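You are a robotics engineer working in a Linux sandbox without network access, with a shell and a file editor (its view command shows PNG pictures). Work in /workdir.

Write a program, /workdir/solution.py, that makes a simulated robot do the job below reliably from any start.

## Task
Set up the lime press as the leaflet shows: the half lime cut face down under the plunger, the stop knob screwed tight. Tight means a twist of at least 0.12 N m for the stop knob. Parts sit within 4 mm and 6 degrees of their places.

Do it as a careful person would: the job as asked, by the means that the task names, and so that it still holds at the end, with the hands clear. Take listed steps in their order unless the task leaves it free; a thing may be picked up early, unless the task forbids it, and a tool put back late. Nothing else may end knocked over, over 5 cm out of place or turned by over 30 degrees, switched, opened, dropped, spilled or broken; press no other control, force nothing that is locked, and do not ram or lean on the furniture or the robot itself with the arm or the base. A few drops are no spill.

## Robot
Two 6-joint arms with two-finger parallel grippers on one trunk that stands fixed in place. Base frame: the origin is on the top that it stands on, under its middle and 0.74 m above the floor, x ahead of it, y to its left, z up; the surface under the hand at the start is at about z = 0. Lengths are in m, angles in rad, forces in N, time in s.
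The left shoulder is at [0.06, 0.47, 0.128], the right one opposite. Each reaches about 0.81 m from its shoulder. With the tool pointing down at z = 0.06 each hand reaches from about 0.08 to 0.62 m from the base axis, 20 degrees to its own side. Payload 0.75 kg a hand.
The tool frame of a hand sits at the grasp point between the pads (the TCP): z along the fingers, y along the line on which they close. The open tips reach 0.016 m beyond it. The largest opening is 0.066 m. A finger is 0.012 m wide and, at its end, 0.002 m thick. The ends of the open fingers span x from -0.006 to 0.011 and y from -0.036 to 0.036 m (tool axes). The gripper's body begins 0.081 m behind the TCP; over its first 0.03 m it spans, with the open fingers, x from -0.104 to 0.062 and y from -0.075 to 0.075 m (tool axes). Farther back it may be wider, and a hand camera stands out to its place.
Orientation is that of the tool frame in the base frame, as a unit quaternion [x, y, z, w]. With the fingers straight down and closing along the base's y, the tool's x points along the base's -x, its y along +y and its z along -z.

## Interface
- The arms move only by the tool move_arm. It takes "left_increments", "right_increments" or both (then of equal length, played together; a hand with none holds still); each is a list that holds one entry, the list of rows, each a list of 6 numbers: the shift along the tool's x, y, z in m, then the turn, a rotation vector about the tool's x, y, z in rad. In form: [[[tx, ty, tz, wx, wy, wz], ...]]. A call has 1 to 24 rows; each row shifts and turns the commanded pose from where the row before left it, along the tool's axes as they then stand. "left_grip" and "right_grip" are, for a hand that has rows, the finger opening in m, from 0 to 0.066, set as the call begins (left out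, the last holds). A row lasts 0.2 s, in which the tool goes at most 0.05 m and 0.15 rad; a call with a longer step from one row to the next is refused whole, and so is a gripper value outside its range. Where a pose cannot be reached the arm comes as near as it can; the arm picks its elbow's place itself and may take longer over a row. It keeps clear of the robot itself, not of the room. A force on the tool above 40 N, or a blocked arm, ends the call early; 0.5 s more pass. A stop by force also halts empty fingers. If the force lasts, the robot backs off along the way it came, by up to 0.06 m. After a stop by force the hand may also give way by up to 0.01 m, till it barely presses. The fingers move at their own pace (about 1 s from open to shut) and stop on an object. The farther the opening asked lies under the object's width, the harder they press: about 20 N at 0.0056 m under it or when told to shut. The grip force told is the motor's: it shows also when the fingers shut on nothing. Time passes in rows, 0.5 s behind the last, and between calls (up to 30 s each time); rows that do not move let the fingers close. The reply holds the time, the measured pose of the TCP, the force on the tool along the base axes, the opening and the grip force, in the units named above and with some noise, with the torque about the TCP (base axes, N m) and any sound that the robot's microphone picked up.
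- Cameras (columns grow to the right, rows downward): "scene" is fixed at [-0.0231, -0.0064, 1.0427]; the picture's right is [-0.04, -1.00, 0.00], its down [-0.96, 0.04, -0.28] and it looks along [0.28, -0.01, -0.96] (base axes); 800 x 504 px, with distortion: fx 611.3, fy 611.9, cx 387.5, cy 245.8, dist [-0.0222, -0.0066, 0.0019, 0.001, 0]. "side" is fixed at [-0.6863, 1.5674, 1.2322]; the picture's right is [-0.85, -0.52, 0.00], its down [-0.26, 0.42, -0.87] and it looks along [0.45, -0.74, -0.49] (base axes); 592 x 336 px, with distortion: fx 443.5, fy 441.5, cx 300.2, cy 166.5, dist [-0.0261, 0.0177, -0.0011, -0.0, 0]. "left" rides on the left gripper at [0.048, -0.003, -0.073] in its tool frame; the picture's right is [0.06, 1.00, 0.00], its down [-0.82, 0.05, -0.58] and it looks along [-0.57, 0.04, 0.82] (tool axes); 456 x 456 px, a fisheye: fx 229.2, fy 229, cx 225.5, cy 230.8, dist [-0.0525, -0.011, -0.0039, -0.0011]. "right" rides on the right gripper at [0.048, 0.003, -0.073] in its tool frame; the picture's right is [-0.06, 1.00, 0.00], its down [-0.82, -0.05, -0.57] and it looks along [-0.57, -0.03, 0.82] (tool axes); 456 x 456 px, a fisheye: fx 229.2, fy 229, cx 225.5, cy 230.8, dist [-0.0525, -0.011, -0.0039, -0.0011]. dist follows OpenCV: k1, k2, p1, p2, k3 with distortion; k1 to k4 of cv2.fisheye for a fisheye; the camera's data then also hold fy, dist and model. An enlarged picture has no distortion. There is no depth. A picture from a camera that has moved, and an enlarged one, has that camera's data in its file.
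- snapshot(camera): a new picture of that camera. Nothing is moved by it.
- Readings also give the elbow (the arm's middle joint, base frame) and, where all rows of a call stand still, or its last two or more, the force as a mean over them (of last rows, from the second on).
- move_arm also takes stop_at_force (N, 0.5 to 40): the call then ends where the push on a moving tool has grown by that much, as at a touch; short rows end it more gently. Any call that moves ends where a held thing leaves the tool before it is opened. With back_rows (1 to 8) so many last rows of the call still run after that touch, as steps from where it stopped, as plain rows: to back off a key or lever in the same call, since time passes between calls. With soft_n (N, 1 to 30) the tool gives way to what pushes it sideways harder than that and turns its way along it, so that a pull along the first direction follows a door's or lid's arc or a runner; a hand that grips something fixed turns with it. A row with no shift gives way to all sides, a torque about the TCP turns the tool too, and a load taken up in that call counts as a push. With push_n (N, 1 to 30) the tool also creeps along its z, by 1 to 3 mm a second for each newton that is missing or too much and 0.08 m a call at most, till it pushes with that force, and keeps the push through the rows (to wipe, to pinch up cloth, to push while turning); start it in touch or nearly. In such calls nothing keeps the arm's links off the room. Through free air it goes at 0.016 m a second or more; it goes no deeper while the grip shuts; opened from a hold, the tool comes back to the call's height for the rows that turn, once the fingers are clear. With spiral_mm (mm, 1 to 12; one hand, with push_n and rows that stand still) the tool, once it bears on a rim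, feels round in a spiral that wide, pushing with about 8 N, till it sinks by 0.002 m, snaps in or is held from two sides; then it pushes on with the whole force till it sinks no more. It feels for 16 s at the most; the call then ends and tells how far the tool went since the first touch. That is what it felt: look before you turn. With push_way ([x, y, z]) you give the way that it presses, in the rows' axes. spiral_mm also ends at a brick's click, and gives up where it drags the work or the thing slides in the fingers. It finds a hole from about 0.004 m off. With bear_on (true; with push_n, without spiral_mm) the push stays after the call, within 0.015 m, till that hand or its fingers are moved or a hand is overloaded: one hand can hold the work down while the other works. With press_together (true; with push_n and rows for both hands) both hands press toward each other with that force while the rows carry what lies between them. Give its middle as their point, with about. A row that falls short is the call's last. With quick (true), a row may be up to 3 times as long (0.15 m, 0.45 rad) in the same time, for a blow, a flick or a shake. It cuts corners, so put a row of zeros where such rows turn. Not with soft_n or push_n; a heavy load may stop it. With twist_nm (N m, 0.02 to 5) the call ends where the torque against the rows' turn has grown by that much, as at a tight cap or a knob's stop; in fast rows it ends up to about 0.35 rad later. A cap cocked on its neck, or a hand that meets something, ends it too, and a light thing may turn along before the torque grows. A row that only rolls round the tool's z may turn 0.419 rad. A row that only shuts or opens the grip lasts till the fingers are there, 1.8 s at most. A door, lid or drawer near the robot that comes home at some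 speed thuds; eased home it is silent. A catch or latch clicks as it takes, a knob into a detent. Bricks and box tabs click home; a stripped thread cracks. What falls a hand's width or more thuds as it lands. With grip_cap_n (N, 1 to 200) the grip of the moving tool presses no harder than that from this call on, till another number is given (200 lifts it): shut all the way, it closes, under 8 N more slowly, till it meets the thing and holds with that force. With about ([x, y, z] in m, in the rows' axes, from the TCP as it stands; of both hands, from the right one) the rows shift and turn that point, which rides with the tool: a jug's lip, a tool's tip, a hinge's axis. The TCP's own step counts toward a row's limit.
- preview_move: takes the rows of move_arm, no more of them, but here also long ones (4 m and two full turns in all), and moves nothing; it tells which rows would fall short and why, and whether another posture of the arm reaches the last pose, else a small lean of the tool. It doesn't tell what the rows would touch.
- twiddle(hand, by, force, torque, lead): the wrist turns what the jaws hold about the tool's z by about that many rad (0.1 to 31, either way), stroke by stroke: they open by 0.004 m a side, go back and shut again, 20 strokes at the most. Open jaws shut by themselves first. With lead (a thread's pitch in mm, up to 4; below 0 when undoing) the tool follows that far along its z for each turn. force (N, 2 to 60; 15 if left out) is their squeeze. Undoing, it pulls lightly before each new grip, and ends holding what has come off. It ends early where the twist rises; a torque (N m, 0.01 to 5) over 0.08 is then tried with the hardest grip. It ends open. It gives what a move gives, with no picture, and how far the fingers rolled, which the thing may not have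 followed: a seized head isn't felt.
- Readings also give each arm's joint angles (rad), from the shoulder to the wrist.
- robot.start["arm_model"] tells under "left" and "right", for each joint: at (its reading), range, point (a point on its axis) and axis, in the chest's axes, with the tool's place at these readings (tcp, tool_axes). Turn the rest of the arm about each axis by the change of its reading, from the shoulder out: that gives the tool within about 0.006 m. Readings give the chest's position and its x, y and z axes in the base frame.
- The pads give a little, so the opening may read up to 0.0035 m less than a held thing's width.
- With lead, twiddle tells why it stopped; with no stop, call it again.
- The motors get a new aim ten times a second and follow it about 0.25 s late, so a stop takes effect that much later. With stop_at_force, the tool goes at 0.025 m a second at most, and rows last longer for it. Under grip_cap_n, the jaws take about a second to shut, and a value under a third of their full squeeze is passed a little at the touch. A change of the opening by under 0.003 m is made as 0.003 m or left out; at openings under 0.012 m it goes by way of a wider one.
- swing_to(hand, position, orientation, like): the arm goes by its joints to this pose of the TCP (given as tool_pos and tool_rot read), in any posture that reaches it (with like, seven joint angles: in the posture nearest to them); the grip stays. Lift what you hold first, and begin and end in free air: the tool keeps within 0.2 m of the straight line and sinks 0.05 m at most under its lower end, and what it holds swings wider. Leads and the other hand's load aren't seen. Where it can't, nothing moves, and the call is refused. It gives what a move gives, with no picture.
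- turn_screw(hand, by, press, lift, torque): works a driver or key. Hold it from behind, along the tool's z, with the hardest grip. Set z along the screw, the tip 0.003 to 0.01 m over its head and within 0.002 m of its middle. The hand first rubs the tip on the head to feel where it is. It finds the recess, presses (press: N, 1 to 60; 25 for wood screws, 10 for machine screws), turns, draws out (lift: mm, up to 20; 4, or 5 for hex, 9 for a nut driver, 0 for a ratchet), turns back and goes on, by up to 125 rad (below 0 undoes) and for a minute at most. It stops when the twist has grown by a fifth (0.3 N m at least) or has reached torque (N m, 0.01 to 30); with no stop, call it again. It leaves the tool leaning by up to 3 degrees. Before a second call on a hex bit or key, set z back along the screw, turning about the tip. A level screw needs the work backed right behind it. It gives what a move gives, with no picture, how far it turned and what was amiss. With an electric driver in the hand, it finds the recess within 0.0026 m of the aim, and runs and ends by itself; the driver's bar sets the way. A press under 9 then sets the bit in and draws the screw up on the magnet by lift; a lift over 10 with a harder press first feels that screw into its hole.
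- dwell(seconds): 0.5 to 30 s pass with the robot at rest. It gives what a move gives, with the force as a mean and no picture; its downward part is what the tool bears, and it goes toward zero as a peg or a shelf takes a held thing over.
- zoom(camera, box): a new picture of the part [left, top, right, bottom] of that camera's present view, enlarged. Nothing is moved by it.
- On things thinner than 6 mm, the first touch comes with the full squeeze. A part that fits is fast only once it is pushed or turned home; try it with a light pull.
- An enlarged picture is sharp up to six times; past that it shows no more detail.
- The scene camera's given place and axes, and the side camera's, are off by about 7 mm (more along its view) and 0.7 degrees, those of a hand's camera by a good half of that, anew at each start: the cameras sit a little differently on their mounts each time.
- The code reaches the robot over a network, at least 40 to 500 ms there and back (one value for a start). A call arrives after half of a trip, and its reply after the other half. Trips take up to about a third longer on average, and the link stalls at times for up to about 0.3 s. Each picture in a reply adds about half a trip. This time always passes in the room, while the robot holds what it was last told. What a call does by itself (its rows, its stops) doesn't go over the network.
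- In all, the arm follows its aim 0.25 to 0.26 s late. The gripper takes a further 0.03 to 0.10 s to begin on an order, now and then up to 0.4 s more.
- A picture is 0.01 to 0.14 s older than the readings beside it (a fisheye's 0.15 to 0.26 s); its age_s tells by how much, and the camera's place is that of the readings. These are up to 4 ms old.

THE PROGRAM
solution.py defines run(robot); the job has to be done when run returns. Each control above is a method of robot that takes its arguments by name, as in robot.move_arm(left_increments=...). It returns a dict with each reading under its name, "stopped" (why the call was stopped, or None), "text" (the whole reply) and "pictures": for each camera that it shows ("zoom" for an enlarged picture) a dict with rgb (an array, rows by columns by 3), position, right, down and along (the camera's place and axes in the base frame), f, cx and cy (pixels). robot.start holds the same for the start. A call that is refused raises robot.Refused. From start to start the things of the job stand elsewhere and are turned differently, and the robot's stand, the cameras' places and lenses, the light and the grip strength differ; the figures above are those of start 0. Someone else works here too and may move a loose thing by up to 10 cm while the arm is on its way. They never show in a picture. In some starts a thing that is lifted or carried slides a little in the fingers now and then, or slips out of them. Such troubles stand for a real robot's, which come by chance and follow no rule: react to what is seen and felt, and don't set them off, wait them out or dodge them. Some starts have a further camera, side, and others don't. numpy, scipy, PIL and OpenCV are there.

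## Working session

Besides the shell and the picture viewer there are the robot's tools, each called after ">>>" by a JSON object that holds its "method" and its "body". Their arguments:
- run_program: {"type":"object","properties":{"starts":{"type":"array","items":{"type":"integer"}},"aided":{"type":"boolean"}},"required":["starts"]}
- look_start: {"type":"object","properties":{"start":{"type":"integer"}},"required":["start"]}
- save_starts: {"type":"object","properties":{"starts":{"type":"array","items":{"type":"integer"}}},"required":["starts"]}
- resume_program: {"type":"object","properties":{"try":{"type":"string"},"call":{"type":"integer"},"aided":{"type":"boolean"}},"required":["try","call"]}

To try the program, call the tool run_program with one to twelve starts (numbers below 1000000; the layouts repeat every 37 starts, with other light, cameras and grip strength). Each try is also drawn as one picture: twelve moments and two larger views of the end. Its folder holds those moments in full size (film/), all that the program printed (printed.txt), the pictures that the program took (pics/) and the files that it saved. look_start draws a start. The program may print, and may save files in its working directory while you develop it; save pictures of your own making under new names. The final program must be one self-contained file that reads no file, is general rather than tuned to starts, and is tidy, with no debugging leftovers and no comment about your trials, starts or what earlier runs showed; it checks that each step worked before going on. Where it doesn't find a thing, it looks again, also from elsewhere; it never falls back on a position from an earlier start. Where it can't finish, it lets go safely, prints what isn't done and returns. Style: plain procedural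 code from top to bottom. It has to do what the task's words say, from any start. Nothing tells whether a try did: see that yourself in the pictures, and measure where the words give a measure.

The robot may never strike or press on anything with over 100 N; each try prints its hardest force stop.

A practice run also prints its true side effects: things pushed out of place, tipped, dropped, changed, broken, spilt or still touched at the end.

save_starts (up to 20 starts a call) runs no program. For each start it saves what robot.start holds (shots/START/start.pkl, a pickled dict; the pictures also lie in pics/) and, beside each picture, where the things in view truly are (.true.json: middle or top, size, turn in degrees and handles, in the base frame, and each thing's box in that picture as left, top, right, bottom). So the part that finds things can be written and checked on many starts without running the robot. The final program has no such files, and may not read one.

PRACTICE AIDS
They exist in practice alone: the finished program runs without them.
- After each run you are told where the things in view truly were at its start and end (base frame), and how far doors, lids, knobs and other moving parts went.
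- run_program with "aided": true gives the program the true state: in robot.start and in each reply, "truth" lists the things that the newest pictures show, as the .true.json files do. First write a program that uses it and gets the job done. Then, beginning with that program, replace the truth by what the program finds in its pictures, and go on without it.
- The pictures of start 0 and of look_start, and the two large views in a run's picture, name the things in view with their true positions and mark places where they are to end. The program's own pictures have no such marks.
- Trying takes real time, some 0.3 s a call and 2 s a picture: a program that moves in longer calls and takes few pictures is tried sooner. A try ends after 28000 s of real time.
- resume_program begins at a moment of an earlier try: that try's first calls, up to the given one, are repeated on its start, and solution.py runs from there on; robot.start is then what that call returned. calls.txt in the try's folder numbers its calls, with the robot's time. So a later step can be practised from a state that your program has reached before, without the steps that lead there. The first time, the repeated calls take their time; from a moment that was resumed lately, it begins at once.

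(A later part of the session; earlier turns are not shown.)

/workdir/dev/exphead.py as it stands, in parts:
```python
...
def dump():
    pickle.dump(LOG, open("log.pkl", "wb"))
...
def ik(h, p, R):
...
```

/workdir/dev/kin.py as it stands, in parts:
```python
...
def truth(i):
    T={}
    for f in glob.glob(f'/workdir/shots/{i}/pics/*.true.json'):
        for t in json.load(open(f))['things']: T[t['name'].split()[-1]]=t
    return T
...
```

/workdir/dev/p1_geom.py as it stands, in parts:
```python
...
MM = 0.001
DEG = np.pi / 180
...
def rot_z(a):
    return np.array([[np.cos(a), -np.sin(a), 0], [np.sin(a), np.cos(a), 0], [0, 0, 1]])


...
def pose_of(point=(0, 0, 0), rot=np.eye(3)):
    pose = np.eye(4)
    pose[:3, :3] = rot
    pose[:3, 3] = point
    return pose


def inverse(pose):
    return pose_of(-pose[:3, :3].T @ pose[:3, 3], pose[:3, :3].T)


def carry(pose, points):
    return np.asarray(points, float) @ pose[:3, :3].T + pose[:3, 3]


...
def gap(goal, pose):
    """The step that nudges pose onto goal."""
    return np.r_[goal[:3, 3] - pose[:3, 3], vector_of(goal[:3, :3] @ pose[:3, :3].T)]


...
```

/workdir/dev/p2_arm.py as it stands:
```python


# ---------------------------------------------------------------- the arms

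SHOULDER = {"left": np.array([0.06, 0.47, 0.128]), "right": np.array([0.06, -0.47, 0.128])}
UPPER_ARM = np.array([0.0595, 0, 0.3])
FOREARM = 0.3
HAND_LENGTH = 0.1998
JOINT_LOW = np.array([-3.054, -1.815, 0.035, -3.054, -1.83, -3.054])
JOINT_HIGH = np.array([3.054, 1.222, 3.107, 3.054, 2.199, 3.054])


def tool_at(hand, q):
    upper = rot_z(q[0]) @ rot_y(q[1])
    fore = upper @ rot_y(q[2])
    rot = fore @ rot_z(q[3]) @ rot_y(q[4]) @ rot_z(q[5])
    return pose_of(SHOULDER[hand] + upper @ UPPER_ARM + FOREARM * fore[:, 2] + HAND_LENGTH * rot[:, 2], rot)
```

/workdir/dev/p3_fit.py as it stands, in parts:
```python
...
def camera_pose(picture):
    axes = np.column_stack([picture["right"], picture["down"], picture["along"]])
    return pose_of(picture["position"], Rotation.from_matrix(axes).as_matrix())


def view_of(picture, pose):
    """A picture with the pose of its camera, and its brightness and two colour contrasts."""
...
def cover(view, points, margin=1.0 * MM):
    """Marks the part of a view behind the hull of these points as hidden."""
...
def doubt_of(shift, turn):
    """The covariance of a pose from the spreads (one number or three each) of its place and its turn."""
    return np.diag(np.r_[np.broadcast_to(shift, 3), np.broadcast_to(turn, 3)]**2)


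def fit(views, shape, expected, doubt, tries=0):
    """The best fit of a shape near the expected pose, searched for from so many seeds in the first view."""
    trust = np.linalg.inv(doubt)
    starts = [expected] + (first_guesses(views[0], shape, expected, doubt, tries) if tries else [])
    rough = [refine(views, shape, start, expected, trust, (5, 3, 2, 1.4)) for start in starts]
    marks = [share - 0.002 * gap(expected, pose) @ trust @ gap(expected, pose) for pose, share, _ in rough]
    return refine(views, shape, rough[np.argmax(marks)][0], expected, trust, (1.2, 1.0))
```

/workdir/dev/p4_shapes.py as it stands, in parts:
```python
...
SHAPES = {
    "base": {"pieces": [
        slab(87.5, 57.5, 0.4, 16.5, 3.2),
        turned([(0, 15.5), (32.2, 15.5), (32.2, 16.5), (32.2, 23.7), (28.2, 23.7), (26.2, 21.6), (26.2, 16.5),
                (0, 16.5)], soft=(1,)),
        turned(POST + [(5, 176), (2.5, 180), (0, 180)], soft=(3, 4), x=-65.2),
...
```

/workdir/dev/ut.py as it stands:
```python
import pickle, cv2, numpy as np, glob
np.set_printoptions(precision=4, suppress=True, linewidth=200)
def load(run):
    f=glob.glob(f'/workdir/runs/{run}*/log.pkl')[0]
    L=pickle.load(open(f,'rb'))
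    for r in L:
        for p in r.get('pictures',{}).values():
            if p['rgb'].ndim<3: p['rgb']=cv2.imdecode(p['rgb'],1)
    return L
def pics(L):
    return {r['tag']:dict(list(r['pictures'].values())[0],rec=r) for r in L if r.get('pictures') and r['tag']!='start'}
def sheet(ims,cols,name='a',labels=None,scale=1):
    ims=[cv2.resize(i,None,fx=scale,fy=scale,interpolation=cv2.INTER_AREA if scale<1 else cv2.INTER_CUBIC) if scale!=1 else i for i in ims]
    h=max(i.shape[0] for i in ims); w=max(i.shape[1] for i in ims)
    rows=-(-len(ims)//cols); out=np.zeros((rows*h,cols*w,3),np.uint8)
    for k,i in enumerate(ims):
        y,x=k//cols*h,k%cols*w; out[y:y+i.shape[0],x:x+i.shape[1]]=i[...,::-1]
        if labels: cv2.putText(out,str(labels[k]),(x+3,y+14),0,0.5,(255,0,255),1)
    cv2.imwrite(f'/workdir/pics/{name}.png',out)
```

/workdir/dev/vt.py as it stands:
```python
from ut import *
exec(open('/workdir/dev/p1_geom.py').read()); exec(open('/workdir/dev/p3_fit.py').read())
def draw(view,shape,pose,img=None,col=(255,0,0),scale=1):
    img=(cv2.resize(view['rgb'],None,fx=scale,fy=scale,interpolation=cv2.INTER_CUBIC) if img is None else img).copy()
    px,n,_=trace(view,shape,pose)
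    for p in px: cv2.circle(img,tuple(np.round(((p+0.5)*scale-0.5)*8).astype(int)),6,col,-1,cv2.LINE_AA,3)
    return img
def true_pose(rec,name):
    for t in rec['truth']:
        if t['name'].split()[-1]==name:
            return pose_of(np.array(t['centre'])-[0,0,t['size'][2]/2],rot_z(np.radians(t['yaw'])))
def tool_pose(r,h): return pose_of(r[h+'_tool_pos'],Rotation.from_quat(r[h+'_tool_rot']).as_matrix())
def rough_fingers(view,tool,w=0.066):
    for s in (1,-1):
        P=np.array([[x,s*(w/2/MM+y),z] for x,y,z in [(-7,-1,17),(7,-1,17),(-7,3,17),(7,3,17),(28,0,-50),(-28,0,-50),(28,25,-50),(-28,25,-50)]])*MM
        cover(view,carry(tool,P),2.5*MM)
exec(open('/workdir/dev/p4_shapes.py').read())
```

>>> {"method": "run_program", "body": {"starts": [4,13,24], "aided": true}}

```text
start 4: the program ran to its end; ended at 158 s after 72 calls; force stops 0; side effects: none; picture: runs/011_start4/film.png
truly, at the start (base frame, m): lime press base middle [0.206, -0.048, 0.092], turned 21.0 degrees; juice glass middle [0.371, -0.179, 0.035], turned 64.0 degrees; drip collar middle [0.193, -0.325, 0.021], turned -162.0 degrees; pip strainer middle [0.259, -0.522, 0.009], turned 178.0 degrees; half lime middle [0.341, -0.417, 0.023], turned -91.0 degrees; plunger bar middle [0.449, -0.4, 0.036], turned -106.0 degrees; stop knob middle [0.318, -0.329, 0.024], turned -112.0 degrees; press board middle [0.3, -0.339, 0.005], turned -87.0 degrees
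truly, at the end (base frame, m): lime press base middle [0.206, -0.048, 0.092], turned 21.0 degrees; juice glass middle [0.371, -0.179, 0.035], turned 64.0 degrees; drip collar middle [0.193, -0.325, 0.021], turned -162.0 degrees; pip strainer middle [0.259, -0.522, 0.009], turned 178.0 degrees; half lime middle [0.341, -0.417, 0.023], turned -91.0 degrees; plunger bar middle [0.449, -0.4, 0.036], turned -106.0 degrees; stop knob middle [0.318, -0.329, 0.024], turned -112.0 degrees; lime press leaflet middle [0.556, 0.018, 0.133], turned -91.0 degrees; press board middle [0.3, -0.339, 0.005], turned -87.0 degrees
929 -0.2987  0.132 ] err [ 1.4942 -1.2442 -2.142 ] [-0.5  0.1  0.2] F [4.5, 2.3, 1.1] w 0.0661 0.0 None []
m15 right t 84.1 cmd [ 0.3266 -0.303   0.122 ] err [-2.9552 -1.417  -0.1593] [-0.5 -0.1 -0. ] F [-4.1, -1.3, -1.8] w 0.0661 0.1 None []
 right t 88.3 cmd [ 0.27  -0.369  0.26 ] err [-0.1 -1.2 -2.8] [-0.5  0.2 -0. ] F [1.3, -0.3, -3.9] w 0.0661 0.1 None []
m16 right t 92.9 cmd [ 0.1755 -0.0158  0.263 ] err [-0.6663 -0.222  -4.4178] [-0.8 -0.7 -0.3] F [-3.8, -10.9, -6.2] w 0.0661 0.0 None []
m17 right t 98.1 cmd [ 0.2451 -0.0883  0.2331] err [-0.9585  1.8591 -8.5359] [-1.6 -0.   0.2] F [2.9, 8.4, 3.1] w 0.0661 0.1 None []
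m18 right t 100.5 cmd [ 0.1674 -0.0604  0.2646] err [ 0.7714 -1.0507 -4.9669] [-1.  -0.8  0.1] F [-1.8, -8.7, -5.6] w 0.0661 0.0 None []
m19 right t 105.3 cmd [ 0.1587 -0.032   0.2511] err [  0.7895   1.7208 -11.5594] [-1.6 -0.4 -0.1] F [3.3, 10.3, 3.5] w 0.0661 0.1 None []
 right t 108.9 cmd [ 0.27  -0.369  0.26 ] err [ 0.2  2.3 -0.1] [-0.1 -0.1  0.3] F [4.7, 2.4, 2.5] w 0.0661 0.0 None []
m20 right t 112.5 cmd [ 0.2948 -0.3142  0.1723] err [-0.7423 -1.4088  1.6907] [-0.3 -0.4 -0.1] F [1.6, 0.7, 2.9] w 0.0661 0.0 None []
m21 right t 121.2 cmd [ 0.283  -0.3625  0.1473] err [ 1.0085 -0.3423 -0.1436] [-0.4  0.   0. ] F [2.2, 3.1, 1.0] w 0.0661 0.2 None []
m22 right t 129.4 cmd [ 0.2421 -0.3845  0.1405] err [-0.2318 -1.019   0.6506] [-0.3 -0.3  0.1] F [1.8, -1.3, 0.2] w 0.0661 0.1 None []
m23 right t 134.2 cmd [ 0.2724 -0.353   0.1303] err [-0.7015 -1.7863 -1.8939] [-0.4 -0.2  0.1] F [-2.9, -1.7, -0.2] w 0.0661 0.1 None []
m24 right t 136.8 cmd [ 0.3308 -0.3153  0.1669] err [-2.7009 -1.2322 -1.3215] [-0.4 -0.2  0.1] F [-4.2, -2.4, -2.4] w 0.0661 0.1 None []
m25 right t 139.5 cmd [ 0.2464 -0.3733  0.1494] err [ 1.7456 -0.3002 -0.216 ] [-0.2 -0.3  0.4] F [5.1, 2.8, -0.1] w 0.0661 0.2 None []
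 right t 143.1 cmd [ 0.27  -0.369  0.26 ] err [-2.2 -1.4 -1.9] [-0.5 -0.2 -0.2] F [-2.9, -1.5, -4.1] w 0.0661 0.1 None []
m26 right t 147.3 cmd [0.2152 0.0086 0.2457] err [-0.404  -2.9028 -3.9524] [-1.2 -0.3 -0.2] F [-3.8, -8.4, -3.4] w 0.0661 0.0 None []
m27 right t 151.1 cmd [0.2176 0.0021 0.268 ] err [  1.6615   2.8769 -13.7634] [-2.1  0.1  0. ] F [4.0, 9.9, 1.9] w 0.0661 0.1 None []
m28 right t 153.3 cmd [ 0.2046 -0.0825  0.2339] err [-0.2139  3.3603 -8.9542] [-1.3 -0.5  0.2] F [2.2, 9.5, 1.8] w 0.0661 0.1 None []
m29 right t 157.5 cmd [ 0.1814 -0.0157  0.2693] err [-0.3008 -0.4526 -3.6543] [-1.  -0.5  0.2] F [-0.3, -9.7, -6.1] w 0.0661 0.1 None []

start 13: the program ran to its end; ended at 154 s after 72 calls; force stops 0; side effects: none; picture: runs/011_start13/film.png
truly, at the start (base frame, m): lime press base middle [0.256, 0.008, 0.092], turned -117.0 degrees; juice glass middle [0.355, -0.388, 0.04], turned 90.0 degrees; drip collar middle [0.27, -0.3, 0.021], turned 90.0 degrees; pip strainer middle [0.234, -0.472, 0.009], turned 126.0 degrees; half lime middle [0.182, -0.23, 0.013], turned 179.0 degrees; plunger bar middle [0.473, -0.386, 0.032], turned -107.0 degrees; stop knob middle [0.357, -0.31, 0.024], turned -45.0 degrees; press board middle [0.335, -0.3, 0.005], turned -90.0 degrees
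truly, at the end (base frame, m): lime press base middle [0.256, 0.008, 0.092], turned -117.0 degrees; juice glass middle [0.291, -0.363, 0.04], turned 91.0 degrees; drip collar middle [0.27, -0.3, 0.021], turned 90.0 degrees; pip strainer middle [0.234, -0.472, 0.009], turned 126.0 degrees; half lime middle [0.182, -0.23, 0.013], turned 179.0 degrees; plunger bar middle [0.473, -0.386, 0.032], turned -107.0 degrees; stop knob middle [0.357, -0.31, 0.024], turned -45.0 degrees; lime press leaflet middle [0.56, 0.069, 0.133], turned -88.0 degrees; press board middle [0.335, -0.3, 0.005], turned -90.0 degrees
ght t 77.5 cmd [ 0.3673 -0.3386  0.125 ] err [ 0.4834 -1.4476  2.7826] [-0.1 -0.4 -0.1] F [0.0, 0.8, 2.9] w 0.066 0.1 None []
m15 right t 79.7 cmd [ 0.2963 -0.3124  0.1753] err [ 1.2445 -4.4933 -3.007 ] [-1.   0.2 -0.2] F [1.1, 0.6, -3.7] w 0.066 0.1 None []
 right t 83.0 cmd [ 0.305 -0.33   0.26 ] err [-0.5 -0.  -5. ] [-0.9  0.4 -0.2] F [0.7, 1.6, -3.7] w 0.066 0.1 None []
m16 right t 87.2 cmd [0.2087 0.024  0.2511] err [ 0.5895 -0.7792 -4.0594] [-0.8 -0.5 -0.2] F [-3.7, -10.9, -6.0] w 0.066 0.0 None []
m17 right t 92.8 cmd [ 0.2612 -0.0284  0.2471] err [  1.1597   1.3444 -11.7897] [-2.  -0.2 -0.3] F [3.5, 11.5, 2.9] w 0.066 0.0 None []
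m18 right t 98.4 cmd [ 0.2048 -0.0211  0.2428] err [  1.0172   0.9636 -11.9434] [-1.8 -0.5  0.1] F [3.8, 8.9, 1.1] w 0.066 0.1 None []
m19 right t 102.0 cmd [ 0.2411 -0.0015  0.2364] err [ 0.5514 -3.6106 -4.3337] [-1.2 -0.3  0. ] F [-2.2, -7.6, -1.6] w 0.066 0.1 None []
 right t 105.3 cmd [ 0.305 -0.33   0.26 ] err [ 1.8  0.7 -0.5] [-0.4 -0.2  0.1] F [5.0, 3.5, 1.3] w 0.066 0.1 None []
m20 right t 108.0 cmd [ 0.366  -0.2767  0.1669] err [-0.4665 -1.5862  3.6785] [-0.1 -0.6 -0.2] F [0.5, 0.1, 3.4] w 0.066 0.0 None []
m21 right t 110.7 cmd [ 0.2813 -0.3348  0.1494] err [ 1.8235 -0.5956 -0.916 ] [-0.3 -0.4  0.1] F [5.3, 3.6, -0.2] w 0.066 0.0 None []
m22 right t 117.5 cmd [ 0.3464 -0.2622  0.145 ] err [-3.2398 -2.5333 -0.6438] [-0.4 -0.   0.2] F [-5.3, -1.7, 0.2] w 0.066 0.1 None []
m23 right t 122.1 cmd [ 0.3285 -0.2639  0.1807] err [ 1.1103 -0.8498 -3.3415] [-0.8  0.2 -0.3] F [6.5, 2.7, 1.1] w 0.066 0.1 None []
m24 right t 124.3 cmd [ 0.3314 -0.3356  0.1262] err [-0.2216  0.3047  2.5333] [ 0.1 -1.1 -0.1] F [0.3, -0.2, 1.5] w 0.066 0.1 None []
m25 right t 128.8 cmd [ 0.2955 -0.2587  0.1828] err [-1.7909 -2.6044 -0.6068] [-0.3 -0.2  0.1] F [-3.6, -3.6, -2.5] w 0.066 0.1 None []
 right t 133.6 cmd [ 0.305 -0.33   0.26 ] err [ 0.2 -0.3 -5.4] [-0.7  0.6 -0.2] F [0.8, 0.9, -4.3] w 0.066 0.0 None []
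m26 right t 139.8 cmd [ 0.2442 -0.0166  0.2782] err [-1.7963 -0.7281 -1.9484] [-0.7 -0.4  0.4] F [-1.8, -11.6, -4.9] w 0.066 0.1 None []
m27 right t 147.3 cmd [ 0.2185 -0.0049  0.2667] err [-1.039  -0.199  -3.9795] [-0.8 -0.6 -0.2] F [-1.9, -4.2, -2.0] w 0.066 0.0 None []
m28 right t 151.1 cmd [0.313  0.023  0.2495] err [  0.7369   0.9686 -15.9037] [-2.   0.1  0.3] F [7.1, 13.2, 5.1] w 0.066 0.0 None []
m29 right t 153.9 cmd [0.2392 0.025  0.2679] err [-0.3744 -1.2816 -4.3153] [-1.  -0.6 -0.1] F [-3.6, -13.1, -7.3] w 0.066 0.1 None []

start 24: the program ran to its end; ended at 166 s after 72 calls; force stops 0; side effects: none; picture: runs/011_start24/film.png
truly, at the start (base frame, m): lime press base middle [0.199, -0.003, 0.092], turned 45.0 degrees; juice glass middle [0.336, -0.168, 0.04], turned -143.0 degrees; drip collar middle [0.407, -0.304, 0.017], turned -109.0 degrees; pip strainer middle [0.161, -0.338, 0.015], turned -52.0 degrees; half lime middle [0.274, -0.413, 0.013], turned 142.0 degrees; plunger bar middle [0.132, -0.203, 0.032], turned 102.0 degrees; stop knob middle [0.331, -0.289, 0.024], turned -177.0 degrees; press board middle [0.285, -0.25, 0.005], turned -90.0 degrees; lime press leaflet middle [0.532, 0.088, 0.133], turned -96.0 degrees
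truly, at the end (base frame, m): lime press base middle [0.199, -0.003, 0.092], turned 45.0 degrees; juice glass middle [0.246, -0.207, 0.04], turned -142.0 degrees; drip collar middle [0.407, -0.304, 0.017], turned -109.0 degrees; pip strainer middle [0.161, -0.338, 0.015], turned -52.0 degrees; half lime middle [0.274, -0.413, 0.013], turned 142.0 degrees; plunger bar middle [0.132, -0.203, 0.032], turned 102.0 degrees; stop knob middle [0.331, -0.289, 0.024], turned -177.0 degrees; press board middle [0.285, -0.25, 0.005], turned -90.0 degrees; lime press leaflet middle [0.532, 0.088, 0.133], turned -96.0 degrees
2.8 cmd [ 0.2797 -0.2106  0.132 ] err [ 1.8428  0.0097 -1.942 ] [-0.8  0.3  0.1] F [5.0, 4.7, 0.2] w 0.0661 0.0 None []
m15 right t 87.3 cmd [ 0.3146 -0.2123  0.122 ] err [-1.3996 -1.2606 -0.8593] [-0.5 -0.2  0. ] F [-6.3, -3.7, -2.0] w 0.0661 0.0 None []
 right t 92.3 cmd [ 0.255 -0.28   0.26 ] err [ 1.3  0.8 -5.2] [-0.5  0.3  0.3] F [2.0, 1.7, -2.5] w 0.0661 0.1 None []
m16 right t 97.6 cmd [0.1685 0.0292 0.263 ] err [-0.0663  0.778  -0.0178] [-0.2 -0.6 -0.3] F [0.9, 4.2, 3.9] w 0.0661 0.0 None []
m17 right t 103.4 cmd [ 0.2381 -0.0433  0.2331] err [-0.4585  2.8591 -9.0359] [-1.3  0.3  0.3] F [3.6, 11.8, 3.1] w 0.0661 0.1 None []
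m18 right t 106.2 cmd [ 0.1604 -0.0154  0.2646] err [ 0.4714 -0.3507 -2.4669] [-0.4 -0.6  0.1] F [-3.3, -11.1, -6.4] w 0.0661 0.2 None []
m19 right t 111.1 cmd [0.1517 0.013  0.2511] err [  1.2895   3.0208 -11.3594] [-1.6 -0.5 -0.4] F [3.2, 14.4, 5.4] w 0.0661 0.1 None []
 right t 115.1 cmd [ 0.255 -0.28   0.26 ] err [ 1.2  3.1 -2.2] [-0.1  0.2  0.3] F [4.0, 4.0, 4.3] w 0.0661 0.1 None []
m20 right t 119.4 cmd [ 0.2843 -0.2239  0.1723] err [ 1.1285 -0.1705  3.7907] [-0.1 -0.5 -0.1] F [1.7, 1.0, 3.6] w 0.0661 0.1 None []
m21 right t 128.1 cmd [ 0.2651 -0.2807  0.1473] err [ 0.9817  0.8396 -0.2436] [-0.4 -0.1 -0.2] F [2.0, 5.9, 1.8] w 0.0661 0.1 None []
m22 right t 136.3 cmd [ 0.2329 -0.2968  0.1405] err [ 0.8604  1.357  -0.0494] [-0.3 -0.3  0.2] F [4.7, 3.3, 1.8] w 0.0661 0.0 None []
m23 right t 141.1 cmd [ 0.2592 -0.2675  0.1303] err [-0.8384 -3.2152 -1.5939] [-0.5  0.   0.2] F [-1.8, -3.7, -1.3] w 0.0661 0.0 None []
m24 right t 143.8 cmd [ 0.3169 -0.2285  0.1669] err [-1.3831 -0.6975 -1.7215] [-0.1 -0.1 -0.1] F [-4.1, -4.4, -2.1] w 0.0661 0.0 None []
m25 right t 146.8 cmd [ 0.2313 -0.2867  0.1494] err [ 3.2887  2.1737 -0.316 ] [ 0.2  0.  -0. ] F [4.1, 4.1, 1.1] w 0.0661 0.1 None []
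 right t 150.0 cmd [ 0.255 -0.28   0.26 ] err [-0.1 -1.  -1.2] [-0.1 -0.1 -0.1] F [-3.7, -2.3, -5.0] w 0.0661 0.1 None []
m26 right t 154.7 cmd [0.2082 0.0536 0.2457] err [ 2.496  -1.2028 -4.2524] [-0.8 -0.2 -0.1] F [-5.1, -13.1, -5.5] w 0.0661 0.1 None []
m27 right t 158.6 cmd [0.2106 0.0471 0.268 ] err [  2.4615   2.6769 -11.5634] [-1.7 -0.1  0.1] F [4.0, 14.3, 5.9] w 0.0661 0.2 None []
m28 right t 161.0 cmd [ 0.1976 -0.0375  0.2339] err [ 2.1861  4.6603 -9.0542] [-0.8 -0.1  0.1] F [3.4, 11.2, 3.0] w 0.0661 0.1 None []
m29 right t 165.3 cmd [0.1744 0.0293 0.2693] err [ 1.7992  1.4474 -1.7543] [-0.4 -0.3  0.1] F [1.0, 3.7, 3.2] w 0.0661 0.1 None []
```

```bash
cd /workdir/dev; sed -i "s#f=glob.glob(f'/workdir/runs/{run}_\*/log.pkl')\[0\]#f=glob.glob(f'/workdir/runs/{run}*/log.pkl')[0]#" ut.py
cat >> p4_shapes.py <<'EOF'

FINGER_EDGES = np.array([[(4.5, -0.6, 16), (-4.6, 0.5, 16)], [(-2.5, 0.1, 14.2), (-23.9, 6, -45)],
                         [(8.5, 2.5, 14.8), (14.6, 14.9, -15)]]) * MM
FINGER_HULL = np.array([(7, -0.8, 16.5), (-6, 0.5, 16.5), (-2, 0, 16), (8.5, 2, 16.5), (-28, 7, -56), (30, 5, -56),
                        (22, 27, -44), (38, 10, -55), (38, 60, -55), (-28, 45, -70)]) * MM


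def at_fingers(points, width):
    """Points of one finger, given from its pad, for both fingers at this opening (tool frame)."""
    return [(points + [0, width / 2, 0]) * [1, side, 1] for side in (1, -1)]
EOF
cat > herr.py <<'EOF'
from vt import *
from kin import truth
exec(open('/workdir/dev/p2_arm.py').read())
ns={}; exec(open('/workdir/dev/exphead.py').read(),ns); ik=ns['ik']
def mount_of(s,h):
    p=s['pictures'][h]; m=inverse(tool_pose(s,h))@camera_pose(p)
    pose,share,_=fit([view_of(p,m)],{'lines':np.concatenate(at_fingers(FINGER_EDGES,0.066)),'faint':0.05},np.eye(4),doubt_of(5*MM,0.3*DEG),12)
    return inverse(pose)@m,share
def about(doubt,lever):
    A=np.eye(6); A[:3,3:]=np.cross(lever,np.eye(3)); return A@doubt@A.T
out={}
for st in (4,13,24):
    L=load('011_start%d'%st); P=pics(L); T=truth(st); M,sh=mount_of(L[0],'right'); print('mount',sh,M[:3,3])
    ims=[]; rows=[]
    for n in range(30):
        p=P['s%d'%n]; r=p['rec']['at']; tool=tool_pose(r,'right'); v=view_of(p,tool@M)
        for hull in at_fingers(FINGER_HULL,0.066): cover(v,carry(tool,hull))
        im=v['rgb']*(0.5+0.5*v['open'][...,None]); im=im.astype(np.uint8)
        for name in (['base'] if n%10>=6 else ['board']):
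            B=pose_of(np.array(T[name]['centre'])*[1,1,0],rot_z(np.radians(T[name]['yaw'])))
            pose,share,info=fit([v],SHAPES[name],B,about(doubt_of(6*MM,3*DEG),B[:3,3]-tool[:3,3]),24)
            tt=B@inverse(pose)@tool; g=gap(tt,tool); q=ik('right',tool[:3,3],tool[:3,:3]); q2=ik('right',tt[:3,3],tt[:3,:3])
            print(n,name,'%.2f'%share,'q',(q/DEG).round(0),'dp',(g[:3]/MM).round(1),'dR',(g[3:]/DEG).round(1),'dq',((q2-q)/DEG).round(1))
            rows.append((name,share,q,g,tool,info)); im=draw(v,SHAPES[name],pose,im)
        ims.append(im)
    out[st]=rows
    if st==13: sheet(ims,6,'a',scale=0.66)
pickle.dump(out,open('herr.pkl','wb'))
EOF
time python3 herr.py
```

```text
mount 0.9687569699419141 [ 0.0503  0.0009 -0.0807]
0 board 0.38 q [ 40. -24. 133. -34.  58.  76.] dp [-0.  -1.8  1.3] dR [-4.5 -0.4  2.3] dq [ 1.9  0.7  0.1 -3.4  2.  -0.5]
1 board 0.95 q [ 38.  -5. 113. -19.  80. 113.] dp [5.2 2.4 6.9] dR [-3.7 -1.7  8.8] dq [ 2.6 -0.4  0.1 -4.7 -0.5 -5. ]
2 board 0.38 q [ 47. -31. 132. -27.  68.  71.] dp [-2.8 -1.6  6. ] dR [-2.2 -0.6 -0.2] dq [ 2.1  0.  -0.8 -2.   3.   1.5]
3 board 0.94 q [ 38. -27. 131.  -7.  72.  56.] dp [ 4.7 -1.4  4.4] dR [-3.5 -3.3  8.5] dq [ 2.7 -0.7  0.1 -4.5 -0.5 -4.8]
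4 board 0.92 q [   1.  -10.  117.   28.   92. -126.] dp [-0.6 -4.1 -4.5] dR [-3.  -2.4  8.2] dq [ 2.6  0.8 -1.3 -4.7  0.4 -4.7]
5 board 0.94 q [  18.  -16.  117.    6.   80. -101.] dp [ 3.  -4.1  2. ] dR [-3.9 -1.7  8.4] dq [ 2.3  0.3 -0.8 -4.5  0.5 -5.3]
6 base 0.79 q [ 72.   1.  89.  12.  68. -30.] dp [1.8 2.8 0.7] dR [-0.4 -6.3  7. ] dq [ 1.4  0.5 -1.1 -3.7  0.1 -6.2]
7 base 0.81 q [ 86.  17.  61. -17. 104.  91.] dp [1.2 6.1 6.4] dR [-1.2 -3.9  6.3] dq [ 1.7  0.6 -1.3 -4.2 -0.3 -5.8]
8 base 0.76 q [ 63.  23.  53.   8. 102. -69.] dp [2.8 3.2 0.4] dR [-1.1 -4.1  6. ] dq [ 1.5  1.1 -2.1 -4.   0.8 -5.5]
9 base 0.83 q [ 70.  24.  51.   4. 103. -65.] dp [2.6 4.5 1. ] dR [-0.9 -3.8  6.1] dq [ 1.4  1.4 -2.6 -3.8  1.  -5.7]
10 board 0.37 q [ 43. -18. 123. -29.  75.  94.] dp [-0.2 -2.7  0.8] dR [-3.4 -0.5  0.5] dq [ 1.5  0.9 -0.  -2.6  1.9  0.9]
11 board 0.38 q [ 35. -22. 138.  -9.  34.  15.] dp [ 0.1 -2.6 -3. ] dR [-2.1 -3.5  5.1] dq [-0.1 -0.9  2.3 -1.8 -3.5 -4.5]
12 board 0.92 q [  14.  -24.  134.   26.   73. -101.] dp [-0.8 -5.1 -3.3] dR [-3.3 -3.3  8.6] dq [ 2.4  0.2 -0.6 -4.4 -0.  -5. ]
13 board 0.93 q [  12.  -11.  123.   25.   81. -123.] dp [-0.7 -5.3 -4. ] dR [-2.3 -2.8  8.5] dq [ 2.1  0.4 -0.7 -4.4  0.1 -5.3]
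14 board 0.71 q [ 32. -18. 129.   6.  56. -26.] dp [-3.6 -5.7 -2.8] dR [-1.3 -4.9  7.6] dq [ 0.7 -2.8  3.3 -2.1 -3.5 -6.6]
15 board 0.90 q [  14.   -4.  120.   30.   70. -109.] dp [-2.  -4.2 -4.4] dR [-2.6 -3.4  8.9] dq [ 1.7  0.4 -0.7 -4.3  0.4 -5.7]
16 base 0.82 q [ 73.  22.  53.   6. 102. -67.] dp [2.5 4.7 0.9] dR [-0.6 -3.9  6.3] dq [ 1.4  1.5 -2.8 -3.8  1.2 -5.8]
17 base 0.78 q [69.  7. 83. -9. 82. 41.] dp [2.7 5.6 5.5] dR [-2.1 -4.5  7.3] dq [ 1.7  0.5 -1.1 -4.  -0.1 -5.8]
18 base 0.76 q [ 76.  14.  66.  -1. 101.  48.] dp [3.2 4.7 3. ] dR [-0.2 -3.9  6.8] dq [ 1.5  0.5 -1.1 -3.9 -0.4 -6. ]
19 base 0.79 q [ 73.  13.  71.   9.  88. -49.] dp [ 3.3  3.9 -0.2] dR [-0.3 -4.7  6.9] dq [ 1.4  0.9 -1.6 -3.9  0.4 -5.9]
20 board 0.92 q [ 18. -17. 121.  22.  73. -87.] dp [ 0.7 -3.3 -2.6] dR [-3.7 -3.4  8.2] dq [ 2.2  0.4 -0.8 -4.4  0.2 -5.2]
21 board 0.59 q [ 53. -24. 137. -38.  68.  98.] dp [ 2.6 -1.8  4.3] dR [-3.5  0.8  5.7] dq [-0.1 -0.6  0.1 -1.1  0.  -6.6]
22 board 0.92 q [  1. -39. 144.  27.  66. -76.] dp [-2.1 -6.7 -2. ] dR [-5.2 -2.5  7.9] dq [ 1.9 -0.  -0.7 -4.5  0.4 -5.2]
23 board 0.50 q [ 33. -34. 143.  -8.  49.  17.] dp [ 6.7 -5.9 -0.6] dR [-3.4  0.3  6.4] dq [ -2.8   1.6  -1.2   1.3   0.6 -10.5]
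24 board 0.49 q [ 32. -16. 120.  -4.  64.  14.] dp [-2.2 -3.   1. ] dR [-3.8 -0.5  7.2] dq [ 1.2 -0.1 -0.2 -2.4  1.4 -5.7]
25 board 0.92 q [ 34. -32. 135.  -8.  70.  47.] dp [ 4.1 -1.5  4.5] dR [-3.9 -3.1  8.5] dq [ 3.  -0.8  0.2 -4.5 -0.4 -4.5]
26 base 0.74 q [ 63.  21.  62.  24.  87. -67.] dp [-0.8  1.8 -5. ] dR [ 0.2 -6.2  5.7] dq [ 1.9 -0.2  0.2 -4.6 -1.2 -5.3]
27 base 0.75 q [72. 13. 70. -1. 74. -0.] dp [1.2 4.8 2.7] dR [-1.4 -5.9  6.8] dq [ 1.4  0.6 -1.1 -3.7 -0.2 -6.2]
28 base 0.78 q [70.  9. 80. -1. 88. -1.] dp [4.  3.9 3. ] dR [-1.  -3.9  7.5] dq [ 1.4  0.6 -1.2 -3.6  0.  -6.3]
29 base 0.79 q [ 83.  21.  56. -19.  99.  74.] dp [0.9 5.7 6.9] dR [-1.5 -4.2  6.3] dq [ 1.6  0.4 -1.1 -4.  -0.5 -5.9]
mount 0.9778493660015288 [ 0.0518 -0.0009 -0.0723]
0 board 0.97 q [ 40. -16. 126. -34.  55.  73.] dp [-2.3  1.6  0.1] dR [ 2.3  0.3 -1.8] dq [-0.3 -0.4 -0.   1.6 -0.2  1.4]
1 board 0.94 q [ 40.   3. 102. -19.  81. 111.] dp [-2.8  2.5  0.3] dR [ 1.4 -0.4 -2.1] dq [ 0.  -0.5  0.3  1.  -0.4  2.1]
2 board 0.97 q [ 47. -21. 125. -27.  63.  68.] dp [-3.   2.1  0.4] dR [ 2.   0.4 -1.9] dq [ 0.  -0.4  0.   1.2 -0.1  1.8]
3 board 0.97 q [ 40. -17. 122.  -7.  70.  55.] dp [-3.5  2.7  1.9] dR [ 1.6 -0.1 -2.3] dq [ 0.2 -0.9  0.4  1.  -0.4  2.3]
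4 board 0.97 q [   8.   -2.  108.   30.   91. -122.] dp [ 1.8 -0.3  3.4] dR [ 1.   0.4 -2.5] dq [-1.  -0.4  0.2  1.5 -0.2  1.2]
5 board 0.97 q [  23.   -6.  108.    6.   80. -100.] dp [0.  1.1 3. ] dR [ 1.6  0.2 -2.3] dq [-0.8 -0.4 -0.   1.6 -0.1  1.2]
6 base 0.77 q [ 69.  14.  70.  11.  72. -28.] dp [-3.1 -0.9  3. ] dR [ 1.   1.4 -1.1] dq [-0.2 -0.9  1.   1.3 -0.8  1. ]
7 base 0.76 q [ 73.  22.  58. -27.  91.  69.] dp [-5.5  1.5 -0.7] dR [ 1.6  0.4 -0.9] dq [ 0.5 -0.8  1.3  0.6 -1.   2.2]
8 base 0.82 q [67. 23. 61. -5. 65.  8.] dp [-3.2  0.8  1.2] dR [ 1.6  1.3 -0.7] dq [-0.1 -0.8  1.3  1.4 -1.4  1. ]
9 base 0.75 q [ 66.  28.  51.  23.  94. -72.] dp [-1.6  0.8  2. ] dR [ 0.4  1.4 -1.3] dq [-0.3 -0.3  0.5  1.3 -0.5  1.2]
10 board 0.95 q [  18.   -2.  113.   25.   81. -119.] dp [1.4 0.6 3.4] dR [ 1.1  0.4 -2.6] dq [-0.9 -0.5  0.3  1.5 -0.2  1.2]
11 board 0.99 q [ 35.  -8. 120.   6.  55. -24.] dp [-1.1  0.8  2.8] dR [ 1.8  0.3 -2.5] dq [-0.4 -0.8  0.5  1.4 -0.6  1.6]
12 board 0.92 q [  19.    5.  110.   30.   71. -106.] dp [ 2.5 -0.6  2.9] dR [ 1.3  0.7 -2.6] dq [-1.  -0.3  0.3  1.7 -0.2  1. ]
13 board 0.99 q [ 34.  -8. 111.   7.  75. -74.] dp [-0.8  1.7  2.8] dR [ 1.5  0.5 -2.3] dq [-0.6 -0.5  0.1  1.5 -0.2  1.3]
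14 board 0.99 q [ 28.  -8. 119. -11.  59.  48.] dp [-1.6  1.1  1.3] dR [ 2.  -0.3 -2.2] dq [-0.5 -0.8  0.6  1.5 -0.8  1.3]
15 board 0.98 q [ 33. -13. 115.  -1.  79.  48.] dp [-2.3  2.9  2.1] dR [ 1.5 -0.1 -2.3] dq [-0.1 -0.7  0.3  1.2 -0.4  2. ]
16 base 0.75 q [ 70.  29.  46.   9.  97. -47.] dp [-3.2  0.7  1.2] dR [ 0.8  0.9 -1.1] dq [-0.  -0.7  1.2  1.  -1.   1.2]
17 base 0.76 q [ 78.  14.  77. -33.  76.  68.] dp [-4.9  1.3 -1.1] dR [ 1.5  1.2 -1. ] dq [ 0.2 -0.3  0.4  1.1 -0.4  1.7]
18 base 0.76 q [ 64.  10.  80.  19.  74. -50.] dp [-2.3 -0.3  3.1] dR [ 0.7  1.4 -1.6] dq [-0.2 -0.6  0.6  1.2 -0.5  1.4]
19 base 0.75 q [71. 13. 75. -5. 70. 11.] dp [-4.6 -0.   1.3] dR [ 1.5  1.1 -1.3] dq [ 0.1 -0.9  1.3  0.9 -1.2  1.7]
20 board 0.98 q [ 34.  -7. 110.  -3.  64.  14.] dp [-1.5  0.7  2.5] dR [ 2.1  0.2 -2.2] dq [-0.6 -0.8  0.5  1.7 -0.6  1.2]
21 board 0.98 q [ 37. -21. 128.  -8.  67.  46.] dp [-3.6  2.6  1.8] dR [ 1.7 -0.2 -2.2] dq [ 0.2 -1.   0.4  1.  -0.3  2.3]
22 board 0.97 q [ 22.  -4. 116.  29.  65. -87.] dp [1.5 0.3 3.9] dR [ 1.3  0.7 -2.7] dq [-0.7 -0.5  0.2  1.4 -0.3  1.6]
23 board 0.98 q [ 38. -17. 121.  -1.  53.   1.] dp [-1.8  1.   2.9] dR [ 2.2  0.4 -2.1] dq [-0.3 -0.8  0.4  1.4 -0.6  1.6]
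24 board 0.99 q [ 27. -11. 122.  -0.  64.  -1.] dp [-1.4  1.5  2.3] dR [ 1.8 -0.1 -2.5] dq [-0.5 -0.8  0.4  1.5 -0.5  1.5]
25 board 0.98 q [ 54. -10. 112. -19.  77.  89.] dp [-4.1  2.2  0.6] dR [ 1.7  0.2 -2. ] dq [ 0.2 -0.6  0.3  1.1 -0.3  2.2]
26 base 0.80 q [ 80.  26.  49. -31. 102.  79.] dp [-4.1  2.5 -1.6] dR [ 1.4  0.7 -0.6] dq [ 0.2 -0.3  0.5  1.  -0.7  1.7]
27 base 0.76 q [ 69.  30.  40.   7. 108. -68.] dp [-2.6  0.6  1.5] dR [ 1.   0.9 -1.1] dq [-0.2 -0.9  1.3  1.2 -1.1  1.2]
28 base 0.76 q [62. 25. 56.  1. 76. -5.] dp [-2.8 -1.1  3.2] dR [ 1.7  1.2 -1.2] dq [-0.3 -1.4  1.9  1.4 -1.5  1.1]
29 base 0.77 q [73. 31. 40. -7. 99. 24.] dp [-4.2  2.3  0.3] dR [ 1.1  0.9 -1. ] dq [ 0.2 -0.5  0.8  0.9 -0.9  1.6]
mount 0.9464557402677026 [ 0.0434  0.0008 -0.0655]
0 board 0.49 q [ 53. -19. 129. -34.  56.  74.] dp [-10.5   3.5  -5. ] dR [ 1.4  6.9 -2. ] dq [-1.6  1.3 -2.5  8.3  3.  -4.3]
1 board 0.81 q [ 52.   1. 106. -19.  80. 112.] dp [-10.    0.2  -3.7] dR [ 3.5  5.1 -4.7] dq [-2.4 -0.1 -0.3  6.5  1.   0.2]
2 board 0.92 q [ 60. -24. 127. -26.  64.  68.] dp [-8.5 -3.7 -5. ] dR [ 3.4  6.4 -4.4] dq [-3.6 -0.4 -0.5  7.9  0.9 -1.4]
3 board 0.92 q [ 54. -18. 123.  -6.  70.  55.] dp [-11.6   0.6   1.6] dR [ 4.3  5.3 -4.5] dq [-2.9 -1.4  0.7  7.   0.5 -0.2]
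4 board 0.93 q [  22.   -2.  109.   29.   91. -122.] dp [-1.1  6.6  9.8] dR [ 7.1  3.1 -4.3] dq [-3.2 -0.8  1.9  7.7  0.1 -1.5]
5 board 0.91 q [  35.   -9.  110.    6.   80. -100.] dp [-4.7  3.7  6.8] dR [ 6.   4.6 -3.8] dq [-3.8 -0.5  0.   7.5  1.2 -1.3]
6 base 0.79 q [ 74.  10.  77.  12.  70. -29.] dp [-4.  -7.4  9.9] dR [ 2.1  7.4 -1.7] dq [-2.8 -1.9  1.9  7.9  0.3 -0.6]
7 base 0.80 q [ 87.  30.  39. -18. 112.  88.] dp [-5.5 -9.1 -0.2] dR [ 0.8  6.6 -0.3] dq [-2.1 -2.9  3.9  7.2 -1.1  0.9]
8 base 0.76 q [ 66.  38.  26.   9. 113. -67.] dp [-4.1 -7.8  8.1] dR [2.4 6.1 0.8] dq [-2.5 -3.   4.8  7.1 -1.3 -0.6]Traceback (most recent call last):
  File "/workdir/dev/herr.py", line 22, in <module>
    tt=B@inverse(pose)@tool; g=gap(tt,tool); q=ik('right',tool[:3,3],tool[:3,:3]); q2=ik('right',tt[:3,3],tt[:3,:3])
                                                                                      ~~^^^^^^^^^^^^^^^^^^^^^^^^^^^^
  File "<string>", line 31, in ik
AssertionError: ('reach', array([0.2003, 0.0218, 0.2576]), np.float64(0.6063386133040908))

real	0m19.483s
user	0m19.450s
sys	0m0.140s
```

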